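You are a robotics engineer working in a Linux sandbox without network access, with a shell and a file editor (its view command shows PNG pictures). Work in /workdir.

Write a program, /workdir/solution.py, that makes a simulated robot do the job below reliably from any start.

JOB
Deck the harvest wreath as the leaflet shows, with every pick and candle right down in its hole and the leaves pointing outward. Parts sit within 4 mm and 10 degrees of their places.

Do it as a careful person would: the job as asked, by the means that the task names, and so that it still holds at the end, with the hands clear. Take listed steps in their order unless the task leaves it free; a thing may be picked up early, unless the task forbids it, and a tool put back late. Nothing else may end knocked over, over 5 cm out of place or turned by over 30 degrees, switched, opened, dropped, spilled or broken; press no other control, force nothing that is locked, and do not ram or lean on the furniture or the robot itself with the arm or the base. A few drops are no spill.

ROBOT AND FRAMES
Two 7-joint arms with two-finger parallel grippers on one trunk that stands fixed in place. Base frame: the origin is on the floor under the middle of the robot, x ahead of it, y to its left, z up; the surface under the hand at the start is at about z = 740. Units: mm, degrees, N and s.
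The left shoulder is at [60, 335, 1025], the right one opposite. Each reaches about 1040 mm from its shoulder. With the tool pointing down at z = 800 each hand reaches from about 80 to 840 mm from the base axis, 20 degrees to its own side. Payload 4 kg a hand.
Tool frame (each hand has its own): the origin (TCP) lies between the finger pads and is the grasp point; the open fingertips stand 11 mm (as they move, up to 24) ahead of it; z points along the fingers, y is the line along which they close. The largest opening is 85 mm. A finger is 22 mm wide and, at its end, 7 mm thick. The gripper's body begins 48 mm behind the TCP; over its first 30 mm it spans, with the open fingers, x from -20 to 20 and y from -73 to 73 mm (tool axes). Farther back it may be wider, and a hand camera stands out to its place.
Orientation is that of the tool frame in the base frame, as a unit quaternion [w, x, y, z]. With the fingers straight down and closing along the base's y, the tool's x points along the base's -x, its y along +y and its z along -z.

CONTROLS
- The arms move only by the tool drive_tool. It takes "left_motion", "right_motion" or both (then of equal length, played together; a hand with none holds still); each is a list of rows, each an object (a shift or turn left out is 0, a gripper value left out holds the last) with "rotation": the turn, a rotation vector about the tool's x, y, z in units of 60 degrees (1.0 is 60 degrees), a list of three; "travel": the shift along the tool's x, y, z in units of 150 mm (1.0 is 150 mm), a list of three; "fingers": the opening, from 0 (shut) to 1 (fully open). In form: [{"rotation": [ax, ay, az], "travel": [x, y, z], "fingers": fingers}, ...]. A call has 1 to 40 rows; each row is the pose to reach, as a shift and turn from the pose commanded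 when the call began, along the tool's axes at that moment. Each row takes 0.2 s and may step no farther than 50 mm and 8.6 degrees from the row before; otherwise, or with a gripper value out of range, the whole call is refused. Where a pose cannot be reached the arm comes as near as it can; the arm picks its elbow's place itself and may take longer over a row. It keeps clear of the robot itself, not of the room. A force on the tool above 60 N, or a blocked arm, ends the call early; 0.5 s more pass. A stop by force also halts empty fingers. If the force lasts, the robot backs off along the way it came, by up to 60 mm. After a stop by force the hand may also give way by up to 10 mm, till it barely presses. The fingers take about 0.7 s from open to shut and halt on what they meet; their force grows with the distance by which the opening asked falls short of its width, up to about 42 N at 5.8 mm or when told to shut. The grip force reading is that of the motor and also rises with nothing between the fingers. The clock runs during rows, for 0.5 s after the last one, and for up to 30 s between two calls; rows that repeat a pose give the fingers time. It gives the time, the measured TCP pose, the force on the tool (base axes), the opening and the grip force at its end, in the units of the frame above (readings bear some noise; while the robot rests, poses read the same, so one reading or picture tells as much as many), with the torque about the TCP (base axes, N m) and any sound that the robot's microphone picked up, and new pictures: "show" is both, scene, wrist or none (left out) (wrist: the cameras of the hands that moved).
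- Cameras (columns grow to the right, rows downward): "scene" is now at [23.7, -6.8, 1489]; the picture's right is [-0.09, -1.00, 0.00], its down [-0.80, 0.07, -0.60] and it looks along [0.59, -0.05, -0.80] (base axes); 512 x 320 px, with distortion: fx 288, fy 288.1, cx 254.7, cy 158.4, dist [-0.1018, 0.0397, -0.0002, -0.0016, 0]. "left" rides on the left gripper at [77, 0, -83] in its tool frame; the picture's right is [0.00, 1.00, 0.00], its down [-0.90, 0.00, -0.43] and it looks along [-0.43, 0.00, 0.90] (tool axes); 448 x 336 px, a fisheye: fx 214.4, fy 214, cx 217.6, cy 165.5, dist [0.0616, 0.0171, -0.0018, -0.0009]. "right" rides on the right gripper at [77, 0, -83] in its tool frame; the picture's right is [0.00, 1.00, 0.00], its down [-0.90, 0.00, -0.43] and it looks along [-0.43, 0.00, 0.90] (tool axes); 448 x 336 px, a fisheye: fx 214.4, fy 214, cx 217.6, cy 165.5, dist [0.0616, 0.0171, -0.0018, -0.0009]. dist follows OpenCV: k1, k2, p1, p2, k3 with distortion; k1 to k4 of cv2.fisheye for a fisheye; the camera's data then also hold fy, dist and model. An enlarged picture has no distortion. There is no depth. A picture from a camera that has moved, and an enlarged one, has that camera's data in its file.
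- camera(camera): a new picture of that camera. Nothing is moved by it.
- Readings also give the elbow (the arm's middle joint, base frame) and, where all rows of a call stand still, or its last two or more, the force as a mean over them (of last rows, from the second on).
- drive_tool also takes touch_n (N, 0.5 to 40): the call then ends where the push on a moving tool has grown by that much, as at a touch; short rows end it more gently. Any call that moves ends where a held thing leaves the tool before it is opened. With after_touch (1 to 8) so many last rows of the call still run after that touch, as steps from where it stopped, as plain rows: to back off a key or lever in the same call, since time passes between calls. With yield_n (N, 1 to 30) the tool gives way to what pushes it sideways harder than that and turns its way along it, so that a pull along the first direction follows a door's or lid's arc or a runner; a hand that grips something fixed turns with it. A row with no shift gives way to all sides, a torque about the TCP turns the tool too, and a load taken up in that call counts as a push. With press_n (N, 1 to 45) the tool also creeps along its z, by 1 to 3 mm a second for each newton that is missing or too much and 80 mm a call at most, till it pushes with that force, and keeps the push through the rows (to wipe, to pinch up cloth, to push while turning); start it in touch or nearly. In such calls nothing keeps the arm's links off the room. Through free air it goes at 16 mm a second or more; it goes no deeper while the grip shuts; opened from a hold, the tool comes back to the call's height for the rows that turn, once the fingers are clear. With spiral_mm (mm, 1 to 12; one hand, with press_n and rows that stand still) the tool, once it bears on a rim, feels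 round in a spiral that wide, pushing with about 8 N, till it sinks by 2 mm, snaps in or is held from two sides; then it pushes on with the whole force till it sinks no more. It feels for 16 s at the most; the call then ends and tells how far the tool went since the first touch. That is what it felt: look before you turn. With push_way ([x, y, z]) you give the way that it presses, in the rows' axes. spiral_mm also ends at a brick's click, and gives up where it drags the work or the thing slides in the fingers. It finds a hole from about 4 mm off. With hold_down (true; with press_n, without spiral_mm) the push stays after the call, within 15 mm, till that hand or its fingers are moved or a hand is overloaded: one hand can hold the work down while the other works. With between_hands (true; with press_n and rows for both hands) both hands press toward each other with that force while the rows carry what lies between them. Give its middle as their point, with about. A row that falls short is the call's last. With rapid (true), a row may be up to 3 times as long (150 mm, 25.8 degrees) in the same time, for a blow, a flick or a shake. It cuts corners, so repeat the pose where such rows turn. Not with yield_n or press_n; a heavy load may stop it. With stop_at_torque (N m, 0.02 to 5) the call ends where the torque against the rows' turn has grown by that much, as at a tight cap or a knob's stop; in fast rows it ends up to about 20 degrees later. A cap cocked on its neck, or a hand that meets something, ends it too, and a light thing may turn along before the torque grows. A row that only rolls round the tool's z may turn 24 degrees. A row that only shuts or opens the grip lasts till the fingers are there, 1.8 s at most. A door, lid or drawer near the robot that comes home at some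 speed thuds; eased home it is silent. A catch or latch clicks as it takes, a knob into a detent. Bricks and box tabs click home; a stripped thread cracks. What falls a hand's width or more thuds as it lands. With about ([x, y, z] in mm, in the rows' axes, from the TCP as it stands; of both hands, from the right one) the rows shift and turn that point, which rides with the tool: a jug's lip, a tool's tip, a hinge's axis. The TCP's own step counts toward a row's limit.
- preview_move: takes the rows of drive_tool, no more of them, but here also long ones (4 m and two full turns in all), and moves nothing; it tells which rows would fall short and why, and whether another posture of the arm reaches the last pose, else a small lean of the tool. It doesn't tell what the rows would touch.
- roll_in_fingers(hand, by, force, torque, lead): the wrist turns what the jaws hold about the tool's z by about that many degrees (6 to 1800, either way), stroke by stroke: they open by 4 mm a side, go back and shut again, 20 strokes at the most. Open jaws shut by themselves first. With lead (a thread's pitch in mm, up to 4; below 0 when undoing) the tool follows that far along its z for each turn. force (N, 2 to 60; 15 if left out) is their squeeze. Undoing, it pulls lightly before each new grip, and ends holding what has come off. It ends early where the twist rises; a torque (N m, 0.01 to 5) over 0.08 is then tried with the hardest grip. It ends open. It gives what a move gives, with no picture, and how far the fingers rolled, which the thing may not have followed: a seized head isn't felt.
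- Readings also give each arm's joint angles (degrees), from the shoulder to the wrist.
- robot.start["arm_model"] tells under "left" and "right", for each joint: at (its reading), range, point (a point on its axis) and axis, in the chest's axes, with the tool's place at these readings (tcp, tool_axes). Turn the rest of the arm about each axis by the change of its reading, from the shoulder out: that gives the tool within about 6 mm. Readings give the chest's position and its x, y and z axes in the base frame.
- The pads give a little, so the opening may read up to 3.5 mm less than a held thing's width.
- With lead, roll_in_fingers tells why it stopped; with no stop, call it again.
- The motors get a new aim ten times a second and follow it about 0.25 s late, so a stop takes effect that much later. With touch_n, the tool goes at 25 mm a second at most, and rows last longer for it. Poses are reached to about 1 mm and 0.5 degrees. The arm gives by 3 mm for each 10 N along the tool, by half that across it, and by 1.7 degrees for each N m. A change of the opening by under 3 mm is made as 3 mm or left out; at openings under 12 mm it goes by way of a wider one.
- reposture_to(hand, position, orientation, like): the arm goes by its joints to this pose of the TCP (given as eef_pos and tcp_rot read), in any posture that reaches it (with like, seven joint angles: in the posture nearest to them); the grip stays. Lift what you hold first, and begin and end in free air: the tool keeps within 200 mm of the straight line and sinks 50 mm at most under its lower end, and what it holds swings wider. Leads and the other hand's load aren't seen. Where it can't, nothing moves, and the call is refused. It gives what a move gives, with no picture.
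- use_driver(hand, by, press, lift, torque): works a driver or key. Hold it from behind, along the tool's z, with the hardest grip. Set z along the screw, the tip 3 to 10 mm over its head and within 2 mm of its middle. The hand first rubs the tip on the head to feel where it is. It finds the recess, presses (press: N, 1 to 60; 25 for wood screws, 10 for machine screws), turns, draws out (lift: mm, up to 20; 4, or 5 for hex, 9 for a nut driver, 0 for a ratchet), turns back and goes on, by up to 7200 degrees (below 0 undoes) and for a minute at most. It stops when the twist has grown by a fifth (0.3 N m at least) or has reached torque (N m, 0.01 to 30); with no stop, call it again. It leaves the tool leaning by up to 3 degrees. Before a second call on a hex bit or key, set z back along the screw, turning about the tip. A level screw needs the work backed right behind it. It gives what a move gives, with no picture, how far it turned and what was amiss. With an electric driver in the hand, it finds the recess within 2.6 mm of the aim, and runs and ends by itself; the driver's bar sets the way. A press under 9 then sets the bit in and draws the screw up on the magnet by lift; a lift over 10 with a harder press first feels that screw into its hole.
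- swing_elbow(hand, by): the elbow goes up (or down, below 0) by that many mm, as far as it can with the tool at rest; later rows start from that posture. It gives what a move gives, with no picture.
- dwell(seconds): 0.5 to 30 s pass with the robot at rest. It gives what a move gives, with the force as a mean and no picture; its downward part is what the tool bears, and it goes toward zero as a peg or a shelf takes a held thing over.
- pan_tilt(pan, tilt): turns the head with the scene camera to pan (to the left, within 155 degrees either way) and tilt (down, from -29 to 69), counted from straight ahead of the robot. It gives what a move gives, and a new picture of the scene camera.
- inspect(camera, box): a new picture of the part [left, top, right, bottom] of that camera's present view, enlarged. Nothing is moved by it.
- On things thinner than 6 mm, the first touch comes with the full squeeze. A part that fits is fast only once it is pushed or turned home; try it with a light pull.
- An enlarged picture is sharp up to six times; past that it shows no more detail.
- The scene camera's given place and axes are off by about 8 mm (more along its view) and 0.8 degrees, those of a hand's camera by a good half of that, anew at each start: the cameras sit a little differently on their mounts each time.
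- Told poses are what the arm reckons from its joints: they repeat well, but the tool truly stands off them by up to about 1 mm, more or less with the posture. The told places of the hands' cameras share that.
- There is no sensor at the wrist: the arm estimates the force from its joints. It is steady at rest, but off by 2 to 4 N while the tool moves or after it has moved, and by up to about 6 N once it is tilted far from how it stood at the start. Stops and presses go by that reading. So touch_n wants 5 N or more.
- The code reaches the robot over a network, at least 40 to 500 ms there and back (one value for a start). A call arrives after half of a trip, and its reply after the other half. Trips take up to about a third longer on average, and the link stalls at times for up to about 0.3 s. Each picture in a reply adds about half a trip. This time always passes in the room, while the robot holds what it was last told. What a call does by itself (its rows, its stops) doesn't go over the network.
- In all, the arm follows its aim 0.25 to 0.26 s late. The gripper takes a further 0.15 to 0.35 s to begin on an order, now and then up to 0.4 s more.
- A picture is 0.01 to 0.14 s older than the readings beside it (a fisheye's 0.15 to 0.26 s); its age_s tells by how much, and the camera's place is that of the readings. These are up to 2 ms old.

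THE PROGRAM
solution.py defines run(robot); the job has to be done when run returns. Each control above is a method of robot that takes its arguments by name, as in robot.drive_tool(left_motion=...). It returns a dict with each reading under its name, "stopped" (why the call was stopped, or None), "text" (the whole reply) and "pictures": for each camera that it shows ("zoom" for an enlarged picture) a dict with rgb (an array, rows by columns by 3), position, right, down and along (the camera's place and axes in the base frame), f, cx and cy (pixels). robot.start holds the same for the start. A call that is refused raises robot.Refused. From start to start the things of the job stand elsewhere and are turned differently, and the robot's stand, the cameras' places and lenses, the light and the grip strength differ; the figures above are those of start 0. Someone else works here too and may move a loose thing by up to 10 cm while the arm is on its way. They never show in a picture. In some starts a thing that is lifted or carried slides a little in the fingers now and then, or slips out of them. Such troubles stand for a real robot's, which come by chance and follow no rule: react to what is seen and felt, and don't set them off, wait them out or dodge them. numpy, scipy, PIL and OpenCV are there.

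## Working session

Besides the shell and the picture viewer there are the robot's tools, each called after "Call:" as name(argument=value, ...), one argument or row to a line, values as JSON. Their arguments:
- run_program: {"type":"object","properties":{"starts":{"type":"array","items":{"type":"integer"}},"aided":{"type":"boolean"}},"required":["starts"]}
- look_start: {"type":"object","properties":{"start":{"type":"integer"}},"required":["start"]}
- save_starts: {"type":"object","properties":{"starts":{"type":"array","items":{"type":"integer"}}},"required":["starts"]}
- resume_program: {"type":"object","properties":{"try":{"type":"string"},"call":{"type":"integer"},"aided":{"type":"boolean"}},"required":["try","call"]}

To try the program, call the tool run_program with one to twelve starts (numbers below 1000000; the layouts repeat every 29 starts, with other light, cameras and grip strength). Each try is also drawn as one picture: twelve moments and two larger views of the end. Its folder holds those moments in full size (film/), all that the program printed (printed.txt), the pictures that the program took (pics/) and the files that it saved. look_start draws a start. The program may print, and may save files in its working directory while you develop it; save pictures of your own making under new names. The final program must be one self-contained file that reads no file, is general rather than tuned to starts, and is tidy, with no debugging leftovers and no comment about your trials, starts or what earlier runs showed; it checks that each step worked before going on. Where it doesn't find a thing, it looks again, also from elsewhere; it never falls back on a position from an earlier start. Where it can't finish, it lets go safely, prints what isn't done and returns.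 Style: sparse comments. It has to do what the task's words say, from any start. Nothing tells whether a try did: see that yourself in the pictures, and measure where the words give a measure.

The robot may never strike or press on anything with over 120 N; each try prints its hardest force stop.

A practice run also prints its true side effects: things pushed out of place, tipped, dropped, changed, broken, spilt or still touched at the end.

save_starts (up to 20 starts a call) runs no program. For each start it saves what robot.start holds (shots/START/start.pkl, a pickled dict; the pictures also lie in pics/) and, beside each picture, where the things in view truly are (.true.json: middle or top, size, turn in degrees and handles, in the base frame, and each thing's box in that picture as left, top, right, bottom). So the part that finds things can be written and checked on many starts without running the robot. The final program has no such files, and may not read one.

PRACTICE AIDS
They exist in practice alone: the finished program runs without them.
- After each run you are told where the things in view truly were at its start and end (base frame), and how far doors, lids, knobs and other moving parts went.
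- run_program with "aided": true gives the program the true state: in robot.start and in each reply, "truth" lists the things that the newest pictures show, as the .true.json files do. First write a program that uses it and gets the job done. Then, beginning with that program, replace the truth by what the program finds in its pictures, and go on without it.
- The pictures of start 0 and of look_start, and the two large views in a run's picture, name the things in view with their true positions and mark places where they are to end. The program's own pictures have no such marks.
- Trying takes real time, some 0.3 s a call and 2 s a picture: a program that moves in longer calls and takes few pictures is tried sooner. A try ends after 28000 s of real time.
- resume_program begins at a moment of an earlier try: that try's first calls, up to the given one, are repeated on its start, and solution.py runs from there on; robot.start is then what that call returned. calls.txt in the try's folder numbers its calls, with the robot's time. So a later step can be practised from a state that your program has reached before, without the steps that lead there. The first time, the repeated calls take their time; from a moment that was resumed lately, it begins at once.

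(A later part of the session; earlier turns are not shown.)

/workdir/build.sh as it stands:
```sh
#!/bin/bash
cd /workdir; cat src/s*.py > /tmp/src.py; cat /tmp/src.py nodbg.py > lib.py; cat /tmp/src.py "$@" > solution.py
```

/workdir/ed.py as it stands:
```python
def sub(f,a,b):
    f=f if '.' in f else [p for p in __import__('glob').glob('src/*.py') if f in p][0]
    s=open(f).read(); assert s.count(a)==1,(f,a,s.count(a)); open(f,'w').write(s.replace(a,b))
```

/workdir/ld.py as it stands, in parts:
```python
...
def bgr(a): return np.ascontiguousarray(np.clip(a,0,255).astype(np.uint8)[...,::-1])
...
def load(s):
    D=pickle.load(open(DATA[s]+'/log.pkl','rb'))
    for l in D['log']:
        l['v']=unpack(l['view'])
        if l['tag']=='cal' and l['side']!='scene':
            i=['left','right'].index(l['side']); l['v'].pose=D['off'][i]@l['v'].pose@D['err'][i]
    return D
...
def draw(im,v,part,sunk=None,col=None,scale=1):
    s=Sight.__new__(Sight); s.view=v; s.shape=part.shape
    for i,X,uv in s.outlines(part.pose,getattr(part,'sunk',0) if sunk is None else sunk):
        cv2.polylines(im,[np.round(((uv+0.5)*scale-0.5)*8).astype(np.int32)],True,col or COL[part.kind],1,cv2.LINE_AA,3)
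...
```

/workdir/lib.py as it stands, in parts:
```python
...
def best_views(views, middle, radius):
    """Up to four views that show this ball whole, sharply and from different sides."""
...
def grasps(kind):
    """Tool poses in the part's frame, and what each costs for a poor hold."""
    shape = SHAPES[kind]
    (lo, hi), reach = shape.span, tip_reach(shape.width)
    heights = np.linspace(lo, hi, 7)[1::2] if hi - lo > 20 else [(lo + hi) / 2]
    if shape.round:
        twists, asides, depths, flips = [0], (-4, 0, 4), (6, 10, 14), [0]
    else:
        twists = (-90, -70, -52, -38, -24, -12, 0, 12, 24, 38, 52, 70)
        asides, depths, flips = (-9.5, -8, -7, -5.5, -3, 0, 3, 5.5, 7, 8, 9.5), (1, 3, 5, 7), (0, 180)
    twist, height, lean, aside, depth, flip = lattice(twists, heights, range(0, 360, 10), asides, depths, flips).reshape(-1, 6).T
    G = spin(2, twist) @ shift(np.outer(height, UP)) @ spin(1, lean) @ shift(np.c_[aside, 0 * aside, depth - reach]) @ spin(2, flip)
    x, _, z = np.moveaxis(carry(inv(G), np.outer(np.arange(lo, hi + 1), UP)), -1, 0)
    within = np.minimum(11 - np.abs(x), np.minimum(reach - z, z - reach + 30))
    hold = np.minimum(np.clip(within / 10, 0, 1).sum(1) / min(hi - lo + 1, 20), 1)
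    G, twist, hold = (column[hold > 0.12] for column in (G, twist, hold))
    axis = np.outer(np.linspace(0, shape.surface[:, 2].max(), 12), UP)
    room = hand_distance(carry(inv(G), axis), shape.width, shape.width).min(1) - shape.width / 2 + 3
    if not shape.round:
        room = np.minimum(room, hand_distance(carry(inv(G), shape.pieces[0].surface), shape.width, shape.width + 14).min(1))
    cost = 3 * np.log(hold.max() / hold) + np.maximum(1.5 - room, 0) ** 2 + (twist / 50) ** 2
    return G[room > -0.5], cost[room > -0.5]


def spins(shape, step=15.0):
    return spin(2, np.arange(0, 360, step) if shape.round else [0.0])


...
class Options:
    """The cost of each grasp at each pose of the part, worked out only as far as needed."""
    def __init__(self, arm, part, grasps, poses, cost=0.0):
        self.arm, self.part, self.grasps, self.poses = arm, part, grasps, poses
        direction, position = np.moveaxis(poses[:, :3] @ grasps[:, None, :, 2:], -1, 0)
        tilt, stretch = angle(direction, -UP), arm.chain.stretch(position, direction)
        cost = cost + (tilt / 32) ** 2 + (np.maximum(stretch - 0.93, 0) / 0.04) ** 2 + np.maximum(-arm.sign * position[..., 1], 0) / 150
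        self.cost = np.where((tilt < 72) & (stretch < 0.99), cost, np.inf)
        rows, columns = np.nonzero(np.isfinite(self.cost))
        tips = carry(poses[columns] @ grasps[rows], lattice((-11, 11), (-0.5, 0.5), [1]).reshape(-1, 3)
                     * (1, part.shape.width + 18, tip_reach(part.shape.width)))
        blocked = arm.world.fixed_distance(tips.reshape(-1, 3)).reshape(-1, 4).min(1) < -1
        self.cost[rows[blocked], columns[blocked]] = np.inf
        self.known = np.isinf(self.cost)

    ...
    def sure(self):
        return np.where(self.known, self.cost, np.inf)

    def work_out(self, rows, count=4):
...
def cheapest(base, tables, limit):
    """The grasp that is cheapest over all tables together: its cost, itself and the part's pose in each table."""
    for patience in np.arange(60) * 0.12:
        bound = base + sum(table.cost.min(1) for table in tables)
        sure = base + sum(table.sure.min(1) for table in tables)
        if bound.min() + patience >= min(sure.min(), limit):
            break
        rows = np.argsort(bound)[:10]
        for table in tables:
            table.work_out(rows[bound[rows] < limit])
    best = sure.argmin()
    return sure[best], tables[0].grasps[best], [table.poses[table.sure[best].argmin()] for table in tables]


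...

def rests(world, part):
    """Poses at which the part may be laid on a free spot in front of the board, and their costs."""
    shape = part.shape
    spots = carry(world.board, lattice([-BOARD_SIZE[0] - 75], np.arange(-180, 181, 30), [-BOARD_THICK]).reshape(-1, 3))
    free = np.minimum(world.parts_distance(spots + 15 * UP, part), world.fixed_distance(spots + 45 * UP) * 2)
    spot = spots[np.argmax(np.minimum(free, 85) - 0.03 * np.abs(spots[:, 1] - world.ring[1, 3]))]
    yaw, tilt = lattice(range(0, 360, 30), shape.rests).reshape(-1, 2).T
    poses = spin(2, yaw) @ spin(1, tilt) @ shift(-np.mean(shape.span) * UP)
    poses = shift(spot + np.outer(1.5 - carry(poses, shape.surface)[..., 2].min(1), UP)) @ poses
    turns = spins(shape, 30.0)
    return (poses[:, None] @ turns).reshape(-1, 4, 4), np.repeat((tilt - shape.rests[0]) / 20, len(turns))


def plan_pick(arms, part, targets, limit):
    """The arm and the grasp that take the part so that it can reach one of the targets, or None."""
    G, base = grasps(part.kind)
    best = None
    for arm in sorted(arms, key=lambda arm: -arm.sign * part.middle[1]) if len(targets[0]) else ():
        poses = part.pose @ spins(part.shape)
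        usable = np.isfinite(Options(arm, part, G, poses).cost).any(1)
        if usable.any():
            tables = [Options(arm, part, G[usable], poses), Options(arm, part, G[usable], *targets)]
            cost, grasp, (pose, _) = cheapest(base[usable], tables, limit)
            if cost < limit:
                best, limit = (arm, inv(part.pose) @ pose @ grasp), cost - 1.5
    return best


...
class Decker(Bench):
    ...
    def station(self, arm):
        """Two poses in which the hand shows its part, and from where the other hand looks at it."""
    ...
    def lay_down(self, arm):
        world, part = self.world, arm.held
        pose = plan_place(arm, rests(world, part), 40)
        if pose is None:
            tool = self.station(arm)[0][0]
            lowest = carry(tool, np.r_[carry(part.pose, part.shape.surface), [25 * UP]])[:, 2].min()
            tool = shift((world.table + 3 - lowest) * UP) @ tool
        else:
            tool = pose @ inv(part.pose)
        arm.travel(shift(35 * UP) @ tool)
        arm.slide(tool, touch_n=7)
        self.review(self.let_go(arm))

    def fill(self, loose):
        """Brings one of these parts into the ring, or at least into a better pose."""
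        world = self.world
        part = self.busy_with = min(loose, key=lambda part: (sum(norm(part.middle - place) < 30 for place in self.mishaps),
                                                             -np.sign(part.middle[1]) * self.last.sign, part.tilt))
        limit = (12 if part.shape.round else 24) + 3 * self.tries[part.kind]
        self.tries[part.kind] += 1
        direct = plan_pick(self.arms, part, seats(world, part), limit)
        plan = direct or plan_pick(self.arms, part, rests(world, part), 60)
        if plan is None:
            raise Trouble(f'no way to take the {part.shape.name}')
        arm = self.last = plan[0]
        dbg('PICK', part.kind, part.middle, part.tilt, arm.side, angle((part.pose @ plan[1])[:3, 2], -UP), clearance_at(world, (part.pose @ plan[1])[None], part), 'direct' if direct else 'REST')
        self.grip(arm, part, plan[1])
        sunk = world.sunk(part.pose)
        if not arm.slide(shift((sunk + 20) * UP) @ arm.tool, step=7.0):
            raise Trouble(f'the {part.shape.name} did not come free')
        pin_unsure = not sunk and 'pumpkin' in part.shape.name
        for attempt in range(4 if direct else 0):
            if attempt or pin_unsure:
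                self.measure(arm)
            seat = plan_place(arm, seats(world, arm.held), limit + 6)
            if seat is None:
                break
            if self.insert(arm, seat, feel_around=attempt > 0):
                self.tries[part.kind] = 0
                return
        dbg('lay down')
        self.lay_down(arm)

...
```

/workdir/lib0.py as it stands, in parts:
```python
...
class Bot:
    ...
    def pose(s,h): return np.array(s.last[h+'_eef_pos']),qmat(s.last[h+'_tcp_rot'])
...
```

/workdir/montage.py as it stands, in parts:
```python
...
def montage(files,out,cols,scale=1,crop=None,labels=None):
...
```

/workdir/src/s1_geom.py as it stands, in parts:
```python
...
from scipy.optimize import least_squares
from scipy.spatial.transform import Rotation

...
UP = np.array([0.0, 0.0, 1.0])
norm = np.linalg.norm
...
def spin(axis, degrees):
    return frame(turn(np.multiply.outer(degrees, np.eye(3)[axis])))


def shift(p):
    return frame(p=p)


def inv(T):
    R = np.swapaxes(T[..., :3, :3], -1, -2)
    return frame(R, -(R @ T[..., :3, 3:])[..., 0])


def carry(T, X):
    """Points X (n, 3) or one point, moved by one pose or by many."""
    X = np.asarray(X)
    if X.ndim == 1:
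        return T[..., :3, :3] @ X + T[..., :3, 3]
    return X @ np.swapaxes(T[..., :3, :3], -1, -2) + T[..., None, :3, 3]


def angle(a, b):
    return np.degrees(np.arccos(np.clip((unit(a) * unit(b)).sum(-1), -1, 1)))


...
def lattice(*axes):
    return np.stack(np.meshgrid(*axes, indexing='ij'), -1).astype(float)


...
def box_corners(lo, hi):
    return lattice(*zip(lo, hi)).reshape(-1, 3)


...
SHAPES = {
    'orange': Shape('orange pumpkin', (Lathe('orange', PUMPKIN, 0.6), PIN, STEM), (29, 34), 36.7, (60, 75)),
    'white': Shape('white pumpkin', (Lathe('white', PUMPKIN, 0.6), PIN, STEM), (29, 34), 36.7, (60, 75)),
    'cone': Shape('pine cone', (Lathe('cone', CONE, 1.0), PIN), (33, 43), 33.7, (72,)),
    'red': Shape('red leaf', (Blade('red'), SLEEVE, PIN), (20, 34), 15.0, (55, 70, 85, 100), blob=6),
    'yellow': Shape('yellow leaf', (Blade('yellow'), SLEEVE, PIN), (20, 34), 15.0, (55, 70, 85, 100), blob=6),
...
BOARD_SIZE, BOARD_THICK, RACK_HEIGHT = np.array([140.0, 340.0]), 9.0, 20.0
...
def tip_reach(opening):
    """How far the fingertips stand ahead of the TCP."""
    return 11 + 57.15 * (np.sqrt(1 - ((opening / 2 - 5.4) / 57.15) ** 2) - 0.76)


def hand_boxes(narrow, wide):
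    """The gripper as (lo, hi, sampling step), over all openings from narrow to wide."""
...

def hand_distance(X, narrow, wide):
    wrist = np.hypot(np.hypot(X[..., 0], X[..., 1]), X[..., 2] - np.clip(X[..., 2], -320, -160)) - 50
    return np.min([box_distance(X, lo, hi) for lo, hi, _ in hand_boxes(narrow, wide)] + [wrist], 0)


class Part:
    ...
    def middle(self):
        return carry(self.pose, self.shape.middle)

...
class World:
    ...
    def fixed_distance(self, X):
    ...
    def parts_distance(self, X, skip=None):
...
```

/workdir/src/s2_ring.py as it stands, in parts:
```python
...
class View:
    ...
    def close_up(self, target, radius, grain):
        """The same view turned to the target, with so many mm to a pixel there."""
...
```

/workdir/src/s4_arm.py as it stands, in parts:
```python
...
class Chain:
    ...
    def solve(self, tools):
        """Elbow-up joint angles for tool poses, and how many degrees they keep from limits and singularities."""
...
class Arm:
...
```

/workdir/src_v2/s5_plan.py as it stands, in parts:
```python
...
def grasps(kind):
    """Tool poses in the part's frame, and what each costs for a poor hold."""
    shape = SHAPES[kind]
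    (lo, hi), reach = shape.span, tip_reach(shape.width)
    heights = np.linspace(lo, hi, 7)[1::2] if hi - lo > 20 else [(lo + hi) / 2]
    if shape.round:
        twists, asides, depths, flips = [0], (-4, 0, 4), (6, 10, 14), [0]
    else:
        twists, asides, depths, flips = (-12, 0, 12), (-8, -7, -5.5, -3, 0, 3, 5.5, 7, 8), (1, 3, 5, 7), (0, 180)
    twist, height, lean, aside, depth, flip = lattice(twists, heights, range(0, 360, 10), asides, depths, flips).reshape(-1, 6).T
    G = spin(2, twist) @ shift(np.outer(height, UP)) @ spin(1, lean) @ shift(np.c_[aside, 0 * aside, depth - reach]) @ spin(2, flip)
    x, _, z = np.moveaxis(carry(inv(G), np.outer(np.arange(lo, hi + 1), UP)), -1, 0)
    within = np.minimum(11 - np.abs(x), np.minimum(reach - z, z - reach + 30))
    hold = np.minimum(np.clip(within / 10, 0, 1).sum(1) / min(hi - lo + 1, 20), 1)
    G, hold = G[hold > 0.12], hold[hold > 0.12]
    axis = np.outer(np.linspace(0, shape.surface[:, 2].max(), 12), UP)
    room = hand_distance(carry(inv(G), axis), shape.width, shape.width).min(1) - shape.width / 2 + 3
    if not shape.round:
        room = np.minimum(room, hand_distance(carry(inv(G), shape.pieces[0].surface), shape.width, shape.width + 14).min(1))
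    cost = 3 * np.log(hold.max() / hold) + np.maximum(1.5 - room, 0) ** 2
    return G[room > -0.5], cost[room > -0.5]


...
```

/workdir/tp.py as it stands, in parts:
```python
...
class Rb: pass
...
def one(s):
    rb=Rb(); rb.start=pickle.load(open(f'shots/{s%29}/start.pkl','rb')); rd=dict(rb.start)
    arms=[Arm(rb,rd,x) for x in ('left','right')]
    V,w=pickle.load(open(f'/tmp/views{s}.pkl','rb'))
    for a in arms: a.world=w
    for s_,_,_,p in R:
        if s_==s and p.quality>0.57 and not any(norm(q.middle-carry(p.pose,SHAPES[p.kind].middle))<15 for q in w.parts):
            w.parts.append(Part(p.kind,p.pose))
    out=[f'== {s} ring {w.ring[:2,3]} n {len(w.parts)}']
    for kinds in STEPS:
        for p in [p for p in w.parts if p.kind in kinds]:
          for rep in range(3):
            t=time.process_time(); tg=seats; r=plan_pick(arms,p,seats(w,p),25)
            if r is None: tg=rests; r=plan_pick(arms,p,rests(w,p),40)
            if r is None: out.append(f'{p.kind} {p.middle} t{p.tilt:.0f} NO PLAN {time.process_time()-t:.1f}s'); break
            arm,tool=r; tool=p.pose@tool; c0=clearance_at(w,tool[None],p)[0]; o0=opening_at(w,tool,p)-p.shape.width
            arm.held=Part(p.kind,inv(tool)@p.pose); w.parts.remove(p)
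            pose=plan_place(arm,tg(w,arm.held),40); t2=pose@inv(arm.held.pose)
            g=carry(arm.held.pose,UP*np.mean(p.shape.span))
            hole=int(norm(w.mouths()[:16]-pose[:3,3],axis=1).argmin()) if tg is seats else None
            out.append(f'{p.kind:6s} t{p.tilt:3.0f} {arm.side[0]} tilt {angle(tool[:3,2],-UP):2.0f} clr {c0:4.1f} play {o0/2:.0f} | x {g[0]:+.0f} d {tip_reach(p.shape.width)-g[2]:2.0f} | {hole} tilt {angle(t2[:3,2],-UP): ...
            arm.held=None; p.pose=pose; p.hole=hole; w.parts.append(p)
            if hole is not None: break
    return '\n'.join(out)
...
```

```bash
cd /workdir; export OMP_NUM_THREADS=1; ls /tmp/views* | head -20; sed -i 's/| x {g\[0\]:+.0f}/| tw {angle(arm.held.pose[:3,0]*1,(0,1,0))-90:+3.0f} x {g[0]:+.0f}/' tp.py; time python3 tp.py 51 54 38 56 | grep -E "==|red|yellow|NO"
```

```text
/tmp/views29.pkl
/tmp/views30.pkl
/tmp/views31.pkl
/tmp/views32.pkl
/tmp/views33.pkl
/tmp/views34.pkl
/tmp/views35.pkl
/tmp/views37.pkl
/tmp/views38.pkl
/tmp/views39.pkl
/tmp/views40.pkl
/tmp/views51.pkl
/tmp/views54.pkl
/tmp/views56.pkl
== 51 ring [ 604.6 -114.4] n 16
red    t153 r tilt 46 clr  3.1 play 3 | tw +38 x +7 d  1 | None tilt 65 clr 25.9 4.7s
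red    t100 r tilt 30 clr  1.8 play 7 | tw  +0 x -9 d  1 | 1 tilt 70 clr -1.1 0.6s
red    t 47 l tilt 37 clr  7.7 play 7 | tw +12 x -8 d  5 | 9 tilt 10 clr -0.1 1.3s
yellow t 35 l tilt 35 clr -0.9 play 7 | tw -38 x -9 d  5 | None tilt 32 clr  5.2 4.9s
yellow t 55 r tilt 45 clr  8.7 play 7 | tw -12 x +8 d  5 | 13 tilt 10 clr -0.1 2.0s
yellow t 65 r tilt 56 clr  8.7 play 7 | tw  +0 x -7 d  3 | 5 tilt 10 clr -0.8 1.0s
== 54 ring [605.  -65.2] n 16
red    t 57 r tilt 13 clr 24.3 play 7 | tw  +0 x -9 d  1 | 1 tilt 60 clr -0.8 3.5s
red    t 57 r tilt 47 clr 15.5 play 7 | tw -12 x +8 d  5 | 9 tilt 10 clr -0.1 1.1s
yellow t  2 l tilt 12 clr  5.8 play 7 | tw +12 x -10 d  5 | 13 tilt 10 clr -0.0 3.3s
yellow [ 565.8 -438.4  745.5] t154 NO PLAN 2.7smultiprocessing.pool.RemoteTraceback: 
"""
Traceback (most recent call last):
  File "/workdir/tp.py", line 24, in one
    pose=plan_place(arm,tg(w,arm.held),40); t2=pose@inv(arm.held.pose)
                                               ~~~~^~~~~~~~~~~~~~~~~~~
ValueError: matmul: Input operand 0 does not have enough dimensions (has 0, gufunc core with signature (n?,k),(k,m?)->(n?,m?) requires 1)
"""

The above exception was the direct cause of the following exception:

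Traceback (most recent call last):
  File "/workdir/tp.py", line 33, in <module>
    for o in P.imap(one,list(map(int,sys.argv[1:])) or sorted(DATA)): print(o)
             ~~~~~~^^^^^^^^^^^^^^^^^^^^^^^^^^^^^^^^^^^^^^^^^^^^^^^^^
ValueError: matmul: Input operand 0 does not have enough dimensions (has 0, gufunc core with signature (n?,k),(k,m?)->(n?,m?) requires 1)

real	0m20.674s
user	0m37.053s
sys	0m2.793s
```

```bash
cd /workdir; export OMP_NUM_THREADS=1; cat > e_tmp.py <<'E'
from ed import sub
sub('s5','(-9.5, -8, -7, -5.5, -3, 0, 3, 5.5, 7, 8, 9.5)','(-8, -7, -5.5, -3, 0, 3, 5.5, 7, 8)')
sub('s5','''        tips = carry(poses[columns] @ grasps[rows], lattice((-11, 11), (-0.5, 0.5), [1]).reshape(-1, 3)
                     * (1, part.shape.width + 18, tip_reach(part.shape.width)))
        blocked = arm.world.fixed_distance(tips.reshape(-1, 3)).reshape(-1, 4).min(1) < -1
''','''        corners = carry((poses[columns] @ grasps[rows]).astype(np.float32), hand_corners(part.shape.width))
        blocked = arm.world.fixed_distance(corners.reshape(-1, 3)).reshape(corners.shape[:2]).min(1, initial=0) < -1
''')
sub('s1','''def hand_distance(X''','''def hand_corners(width):
    corners = np.concatenate([box_corners(lo, hi) for lo, hi, _ in hand_boxes(width, width + 4)])
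    return corners[ConvexHull(corners).vertices].astype(np.float32)


def hand_distance(X''')
sub('s1','from scipy.spatial.transform','from scipy.spatial import ConvexHull\nfrom scipy.spatial.transform')
sub('s5','''    for patience in np.arange(60) * 0.12:
''','''    for i in range(70):
''')
sub('s5','''        if bound.min() + patience >= min(sure.min(), limit):
            break
        rows = np.argsort(bound)[:10]''','''        if bound.min() >= min(sure.min() - 0.12 * i, limit):
            break
        rows = np.argsort(bound)[:10 + i // 2]''')
E
python3 e_tmp.py; ./build.sh dev.py; sed -i 's/pose=plan_place(arm,tg(w,arm.held),40); t2/pose=plan_place(arm,tg(w,arm.held),60)\n            if pose is None: out.append("NO PLACE"); arm.held=None; break\n            t2/; s/rests(w,p),40/rests(w,p),60/' tp.py; time python3 tp.py 51 54 38 56 | grep -E "==|red|yellow|NO"
```

```text
== 51 ring [ 604.6 -114.4] n 16
red    t153 r tilt 47 clr  4.9 play 4 | tw +24 x +8 d  3 | None tilt 62 clr 39.0 2.5s
red    t100 r tilt 40 clr  0.4 play 7 | tw  +0 x +8 d  1 | 1 tilt 60 clr -1.0 0.3s
red    t 47 l tilt 37 clr  7.7 play 7 | tw +12 x -8 d  5 | 9 tilt 10 clr -0.1 0.8s
yellow t 35 r tilt 43 clr -0.6 play 3 | tw -38 x -8 d  5 | None tilt 36 clr 29.3 3.4s
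yellow t 70 r tilt 40 clr  4.1 play 7 | tw  +0 x -5 d  1 | 5 tilt 30 clr -0.8 0.6s
yellow t 65 r tilt 46 clr  6.8 play 6 | tw  -0 x +6 d  3 | 13 tilt 20 clr -0.9 0.7s
== 54 ring [605.  -65.2] n 16
red    t 57 r tilt 14 clr 20.6 play 7 | tw  +0 x -8 d  1 | 1 tilt 50 clr -0.8 2.3s
red    t 57 r tilt 47 clr 15.5 play 7 | tw -12 x +8 d  5 | 9 tilt 10 clr -0.1 0.7s
yellow t  2 l tilt  2 clr  5.9 play 7 | tw  +0 x -7 d  5 | 13 tilt  0 clr -0.8 2.8s
yellow [ 565.8 -438.4  745.5] t154 NO PLAN 0.7s
== 38 ring [704.5 -71.8] n 16
NO PLACE
red    t 65 r tilt 46 clr  5.1 play 4 | tw  -0 x +5 d  3 | 1 tilt 20 clr -0.9 0.9s
red    t 57 r tilt 47 clr 19.1 play 7 | tw +12 x -8 d  5 | 9 tilt 10 clr -0.1 0.7s
yellow t 57 l tilt 14 clr  4.1 play 3 | tw  +0 x -8 d  1 | None tilt  5 clr 16.5 0.9s
yellow t 55 r tilt 45 clr  9.2 play 7 | tw +12 x -8 d  5 | 5 tilt 10 clr -0.1 0.7s
yellow t  2 r tilt 18 clr  3.4 play 7 | tw  +0 x +5 d  1 | 13 tilt 20 clr -1.0 0.4s
== 56 ring [619.2  -1.5] n 16
red    t 57 r tilt 47 clr 17.4 play 7 | tw -12 x +8 d  5 | 1 tilt 10 clr -0.1 1.7s
red    t 57 r tilt 48 clr 10.4 play 7 | tw -12 x +8 d  5 | 9 tilt 10 clr -0.1 0.7s
yellow t 36 r tilt 36 clr  6.8 play 6 | tw  +0 x -7 d  5 | 5 tilt  0 clr -0.8 2.0s
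yellow t 36 l tilt 26 clr  5.6 play 6 | tw -12 x +8 d  5 | 13 tilt 10 clr -0.1 1.3s
real	0m26.375s
user	0m44.745s
sys	0m2.271s
```

```bash
cd /workdir; export OMP_NUM_THREADS=1; cat > a2.py <<'E'
from tp import *
s=54
rb=Rb(); rb.start=pickle.load(open(f'shots/{s%29}/start.pkl','rb')); rd=dict(rb.start)
arms=[Arm(rb,rd,x) for x in ('left','right')]
V,w=pickle.load(open(f'/tmp/views{s}.pkl','rb'))
for a in arms: a.world=w
for s_,_,_,p in R:
    if s_==s and p.quality>0.57 and not any(norm(q.middle-carry(p.pose,SHAPES[p.kind].middle))<15 for q in w.parts): w.parts.append(Part(p.kind,p.pose))
p=[p for p in w.parts if p.tilt>150 and p.kind=='yellow'][0]; w.parts=[q for q in w.parts if q.kind not in('white','orange','cone')]
print(inv(w.board)@p.pose, carry(inv(w.board)@p.pose,27*UP))
G,base=grasps('red'); arm=arms[1]
poses=p.pose[None]; usable=np.isfinite(Options(arm,p,G,poses).cost).any(1); G=G[usable]; base=base[usable]
T=Options(arm,p,G,poses); T.work_out(np.arange(len(G))); fin=np.isfinite(T.cost[:,0]); print(len(G),' feasible picks',fin.sum(),np.sort((T.cost[:,0]+base)[fin])[:8])
Rr=Options(arm,p,G[fin],*rests(w,p)); print(np.isfinite(Rr.cost).any(1).sum())
for i in np.argsort(T.cost[:,0]+base)[:400:25]:
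    h=inv(G[i]); print('%.1f tilt %.0f'%(T.cost[i,0]+base[i],angle((p.pose@G[i])[:3,2],-UP)),'z in part',G[i][:3,2],'y',G[i][:3,1], 'min tilt at rest %.0f'%angle((rests(w,p)[0]@G[i])[:,:3,2],-UP).min())
ims=[]
for v in best_views(V,p.middle,30):
    c=v.close_up(p.middle,70,0.4); im=bgr(c.rgb); draw(im,c,p,0); ims.append(im)
montage(ims,'v/a.png',4)
E
python3 a2.py
```

```text
[[  -0.6   -0.7   -0.3  -13. ]
 [  -0.6    0.7   -0.3 -348.5]
 [   0.4    0.    -0.9   23.9]
 [   0.     0.     0.     1. ]] [ -22.3 -356.    -0.3]
984  feasible picks 489 [4.4 4.5 4.6 4.7 4.9 4.9 5.  5.1]
0
4.4 tilt 17 z in part [-0.6  0.1  0.8] y [-0.2 -1.  -0. ] min tilt at rest 119
5.6 tilt 26 z in part [-0.7  0.2  0.6] y [-0.2 -1.  -0. ] min tilt at rest 129
6.7 tilt 34 z in part [-0.9  0.   0.5] y [-0. -1. -0.] min tilt at rest 140
7.6 tilt 20 z in part [-0.1  0.1  1. ] y [0.6 0.8 0. ] min tilt at rest 88
8.2 tilt 16 z in part [-0.2  0.   1. ] y [0. 1. 0.] min tilt at rest 90
8.9 tilt 16 z in part [-0.2  0.   1. ] y [0. 1. 0.] min tilt at rest 90
9.6 tilt 36 z in part [-0.8  0.2  0.5] y [0.2 1.  0. ] min tilt at rest 138
10.2 tilt 21 z in part [-0.4  0.3  0.9] y [0.6 0.8 0. ] min tilt at rest 104
11.6 tilt 44 z in part [-0.7  0.5  0.5] y [-0.6 -0.8 -0. ] min tilt at rest 126
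13.2 tilt 10 z in part [-0.3  0.1  0.9] y [0.2 1.  0. ] min tilt at rest 100
14.5 tilt 30 z in part [-0.7  0.3  0.6] y [0.4 0.9 0. ] min tilt at rest 125
15.2 tilt 44 z in part [-0.7  0.5  0.5] y [-0.6 -0.8 -0. ] min tilt at rest 126
16.7 tilt 20 z in part [-0.1  0.1  1. ] y [0.6 0.8 0. ] min tilt at rest 88
18.2 tilt 26 z in part [0. 0. 1.] y [ 0.2 -1.   0. ] min tilt at rest 80
19.4 tilt 34 z in part [-0.9  0.   0.5] y [-0. -1. -0.] min tilt at rest 140
20.5 tilt 21 z in part [-0.6  0.3  0.8] y [-0.4 -0.9 -0. ] min tilt at rest 116
```

View /workdir/v/a.png

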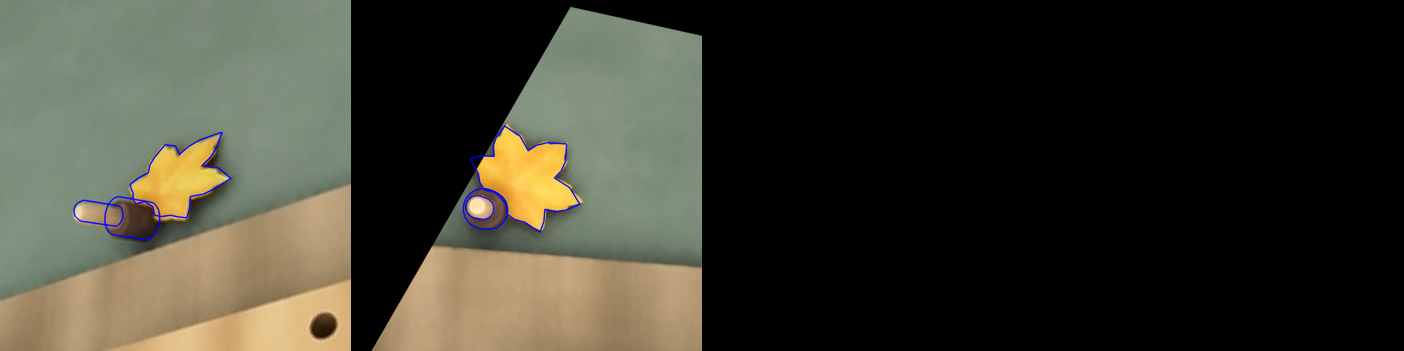

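```bash
cd /workdir; export OMP_NUM_THREADS=1; cat > e_tmp.py <<'E'
from ed import sub
s=open('src/s1_geom.py').read().replace('(55, 70, 85, 100)','(55, 70, 85, 100, 112)'); open('src/s1_geom.py','w').write(s)
sub('s5','''def rests(world, part):
    """Poses at which the part may be laid on a free spot in front of the board, and their costs."""
    shape = part.shape
    spots = carry(world.board, lattice([-BOARD_SIZE[0] - 75], np.arange(-180, 181, 30), [-BOARD_THICK]).reshape(-1, 3))
    free = np.minimum(world.parts_distance(spots + 15 * UP, part), world.fixed_distance(spots + 45 * UP) * 2)
    spot = spots[np.argmax(np.minimum(free, 85) - 0.03 * np.abs(spots[:, 1] - world.ring[1, 3]))]
''','''def free_spot(world, part):
    """A place on the table, in front of the board, that is clear of other things."""
    spots = carry(world.board, lattice([-BOARD_SIZE[0] - 75], np.arange(-180, 181, 30), [-BOARD_THICK]).reshape(-1, 3))
    free = np.minimum(world.parts_distance(spots + 15 * UP, part), world.fixed_distance(spots + 45 * UP) * 2)
    return spots[np.argmax(np.minimum(free, 85) - 0.03 * np.abs(spots[:, 1] - world.ring[1, 3]))]


def rests(world, part):
    """Poses at which the part may be laid down so that it is easy to take again, and their costs."""
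    shape, spot = part.shape, free_spot(world, part)
''')
sub('s5','''    """The arm and the grasp that take the part so that it can reach one of the targets, or None."""
    G, base = grasps(part.kind)
    best = None
    for arm in sorted(arms, key=lambda arm: -arm.sign * part.middle[1]) if len(targets[0]) else ():
        poses = part.pose @ spins(part.shape)
        usable = np.isfinite(Options(arm, part, G, poses).cost).any(1)
        if usable.any():
            tables = [Options(arm, part, G[usable], poses), Options(arm, part, G[usable], *targets)]
            cost, grasp, (pose, _) = cheapest(base[usable], tables, limit)
''','''    """The arm and the grasp that take the part so that it can reach one of the targets, if any are given; or None."""
    G, base = grasps(part.kind)
    best = None
    if targets and not len(targets[0]):
        return None
    for arm in sorted(arms, key=lambda arm: -arm.sign * part.middle[1]):
        poses = part.pose @ spins(part.shape)
        usable = np.isfinite(Options(arm, part, G, poses).cost).any(1)
        if usable.any():
            tables = [Options(arm, part, G[usable], *stage) for stage in ((poses,), targets) if stage]
            cost, grasp, (pose, *_) = cheapest(base[usable], tables, limit)
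''')
sub('s7','''            tool = self.station(arm)[0][0]
            lowest = carry(tool, np.r_[carry(part.pose, part.shape.surface), [25 * UP]])[:, 2].min()
            tool = shift((world.table + 3 - lowest) * UP) @ tool
''','''            reach = max(carry(part.pose, part.shape.surface)[:, 2].max(), 25)
            tools = shift(free_spot(world, part) + (reach + 3) * UP) @ spin(2, np.arange(0, 360, 30)) @ spin(1, 180.0)
            pins = (tools @ part.pose)[:, :3, 3] - carry(tools, part.middle)
            tool = tools[np.argmax(pins @ (-0.6, arm.sign, 0) - 999 * (arm.chain.solve(tools)[1] < 5))]
''')
sub('s7','''        plan = direct or plan_pick(self.arms, part, rests(world, part), 60)''','''        plan = direct or plan_pick(self.arms, part, rests(world, part), 60) or plan_pick(self.arms, part, None, 60)''')
E
python3 e_tmp.py; ./build.sh dev.py; sed -i 's/out.append("NO PLACE")/out.append(f"NO PLACE {p.kind} {p.middle} {tg.__name__}")/' tp.py;  time python3 tp.py 54 38 | grep -E "==|red|yellow|NO"
```

```text
== 54 ring [605.  -65.2] n 16
red    t 57 r tilt 14 clr 20.6 play 7 | tw  +0 x -8 d  1 | 1 tilt 50 clr -0.8 2.2s
red    t 57 r tilt 47 clr 15.5 play 7 | tw -12 x +8 d  5 | 9 tilt 10 clr -0.1 0.6s
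yellow t  2 l tilt  2 clr  5.9 play 7 | tw  +0 x -7 d  5 | 13 tilt  0 clr -0.8 2.5s
yellow t154 r tilt 26 clr  0.1 play 2 | tw -12 x +8 d  3 | None tilt 68 clr 13.1 1.7s
yellow t112 r tilt  2 clr 33.1 play 7 | tw  +0 x +3 d  5 | None tilt 25 clr 14.4 1.5s
yellow t 85 r tilt 55 clr 25.5 play 7 | tw  +0 x +5 d  1 | 5 tilt 30 clr -0.8 0.3s
== 38 ring [704.5 -71.8] n 16
NO PLACE cone [865.  127.8 762.8] rests
red    t 65 r tilt 46 clr  5.1 play 4 | tw  -0 x +5 d  3 | 1 tilt 20 clr -0.9 2.3s
red    t 57 r tilt 47 clr 19.1 play 7 | tw +12 x -8 d  5 | 9 tilt 10 clr -0.1 0.6s
yellow t 57 l tilt 14 clr  4.1 play 3 | tw  +0 x -8 d  1 | None tilt  5 clr 16.5 2.1s
yellow t 55 r tilt 45 clr  9.2 play 7 | tw +12 x -8 d  5 | 5 tilt 10 clr -0.1 0.7s
yellow t  2 r tilt 18 clr  3.4 play 7 | tw  +0 x +5 d  1 | 13 tilt 20 clr -1.0 0.4s
real	0m15.401s
user	0m23.373s
sys	0m2.577s
```

```bash
cd /workdir; cp -r src src_v3
```

```text
(no output)
```

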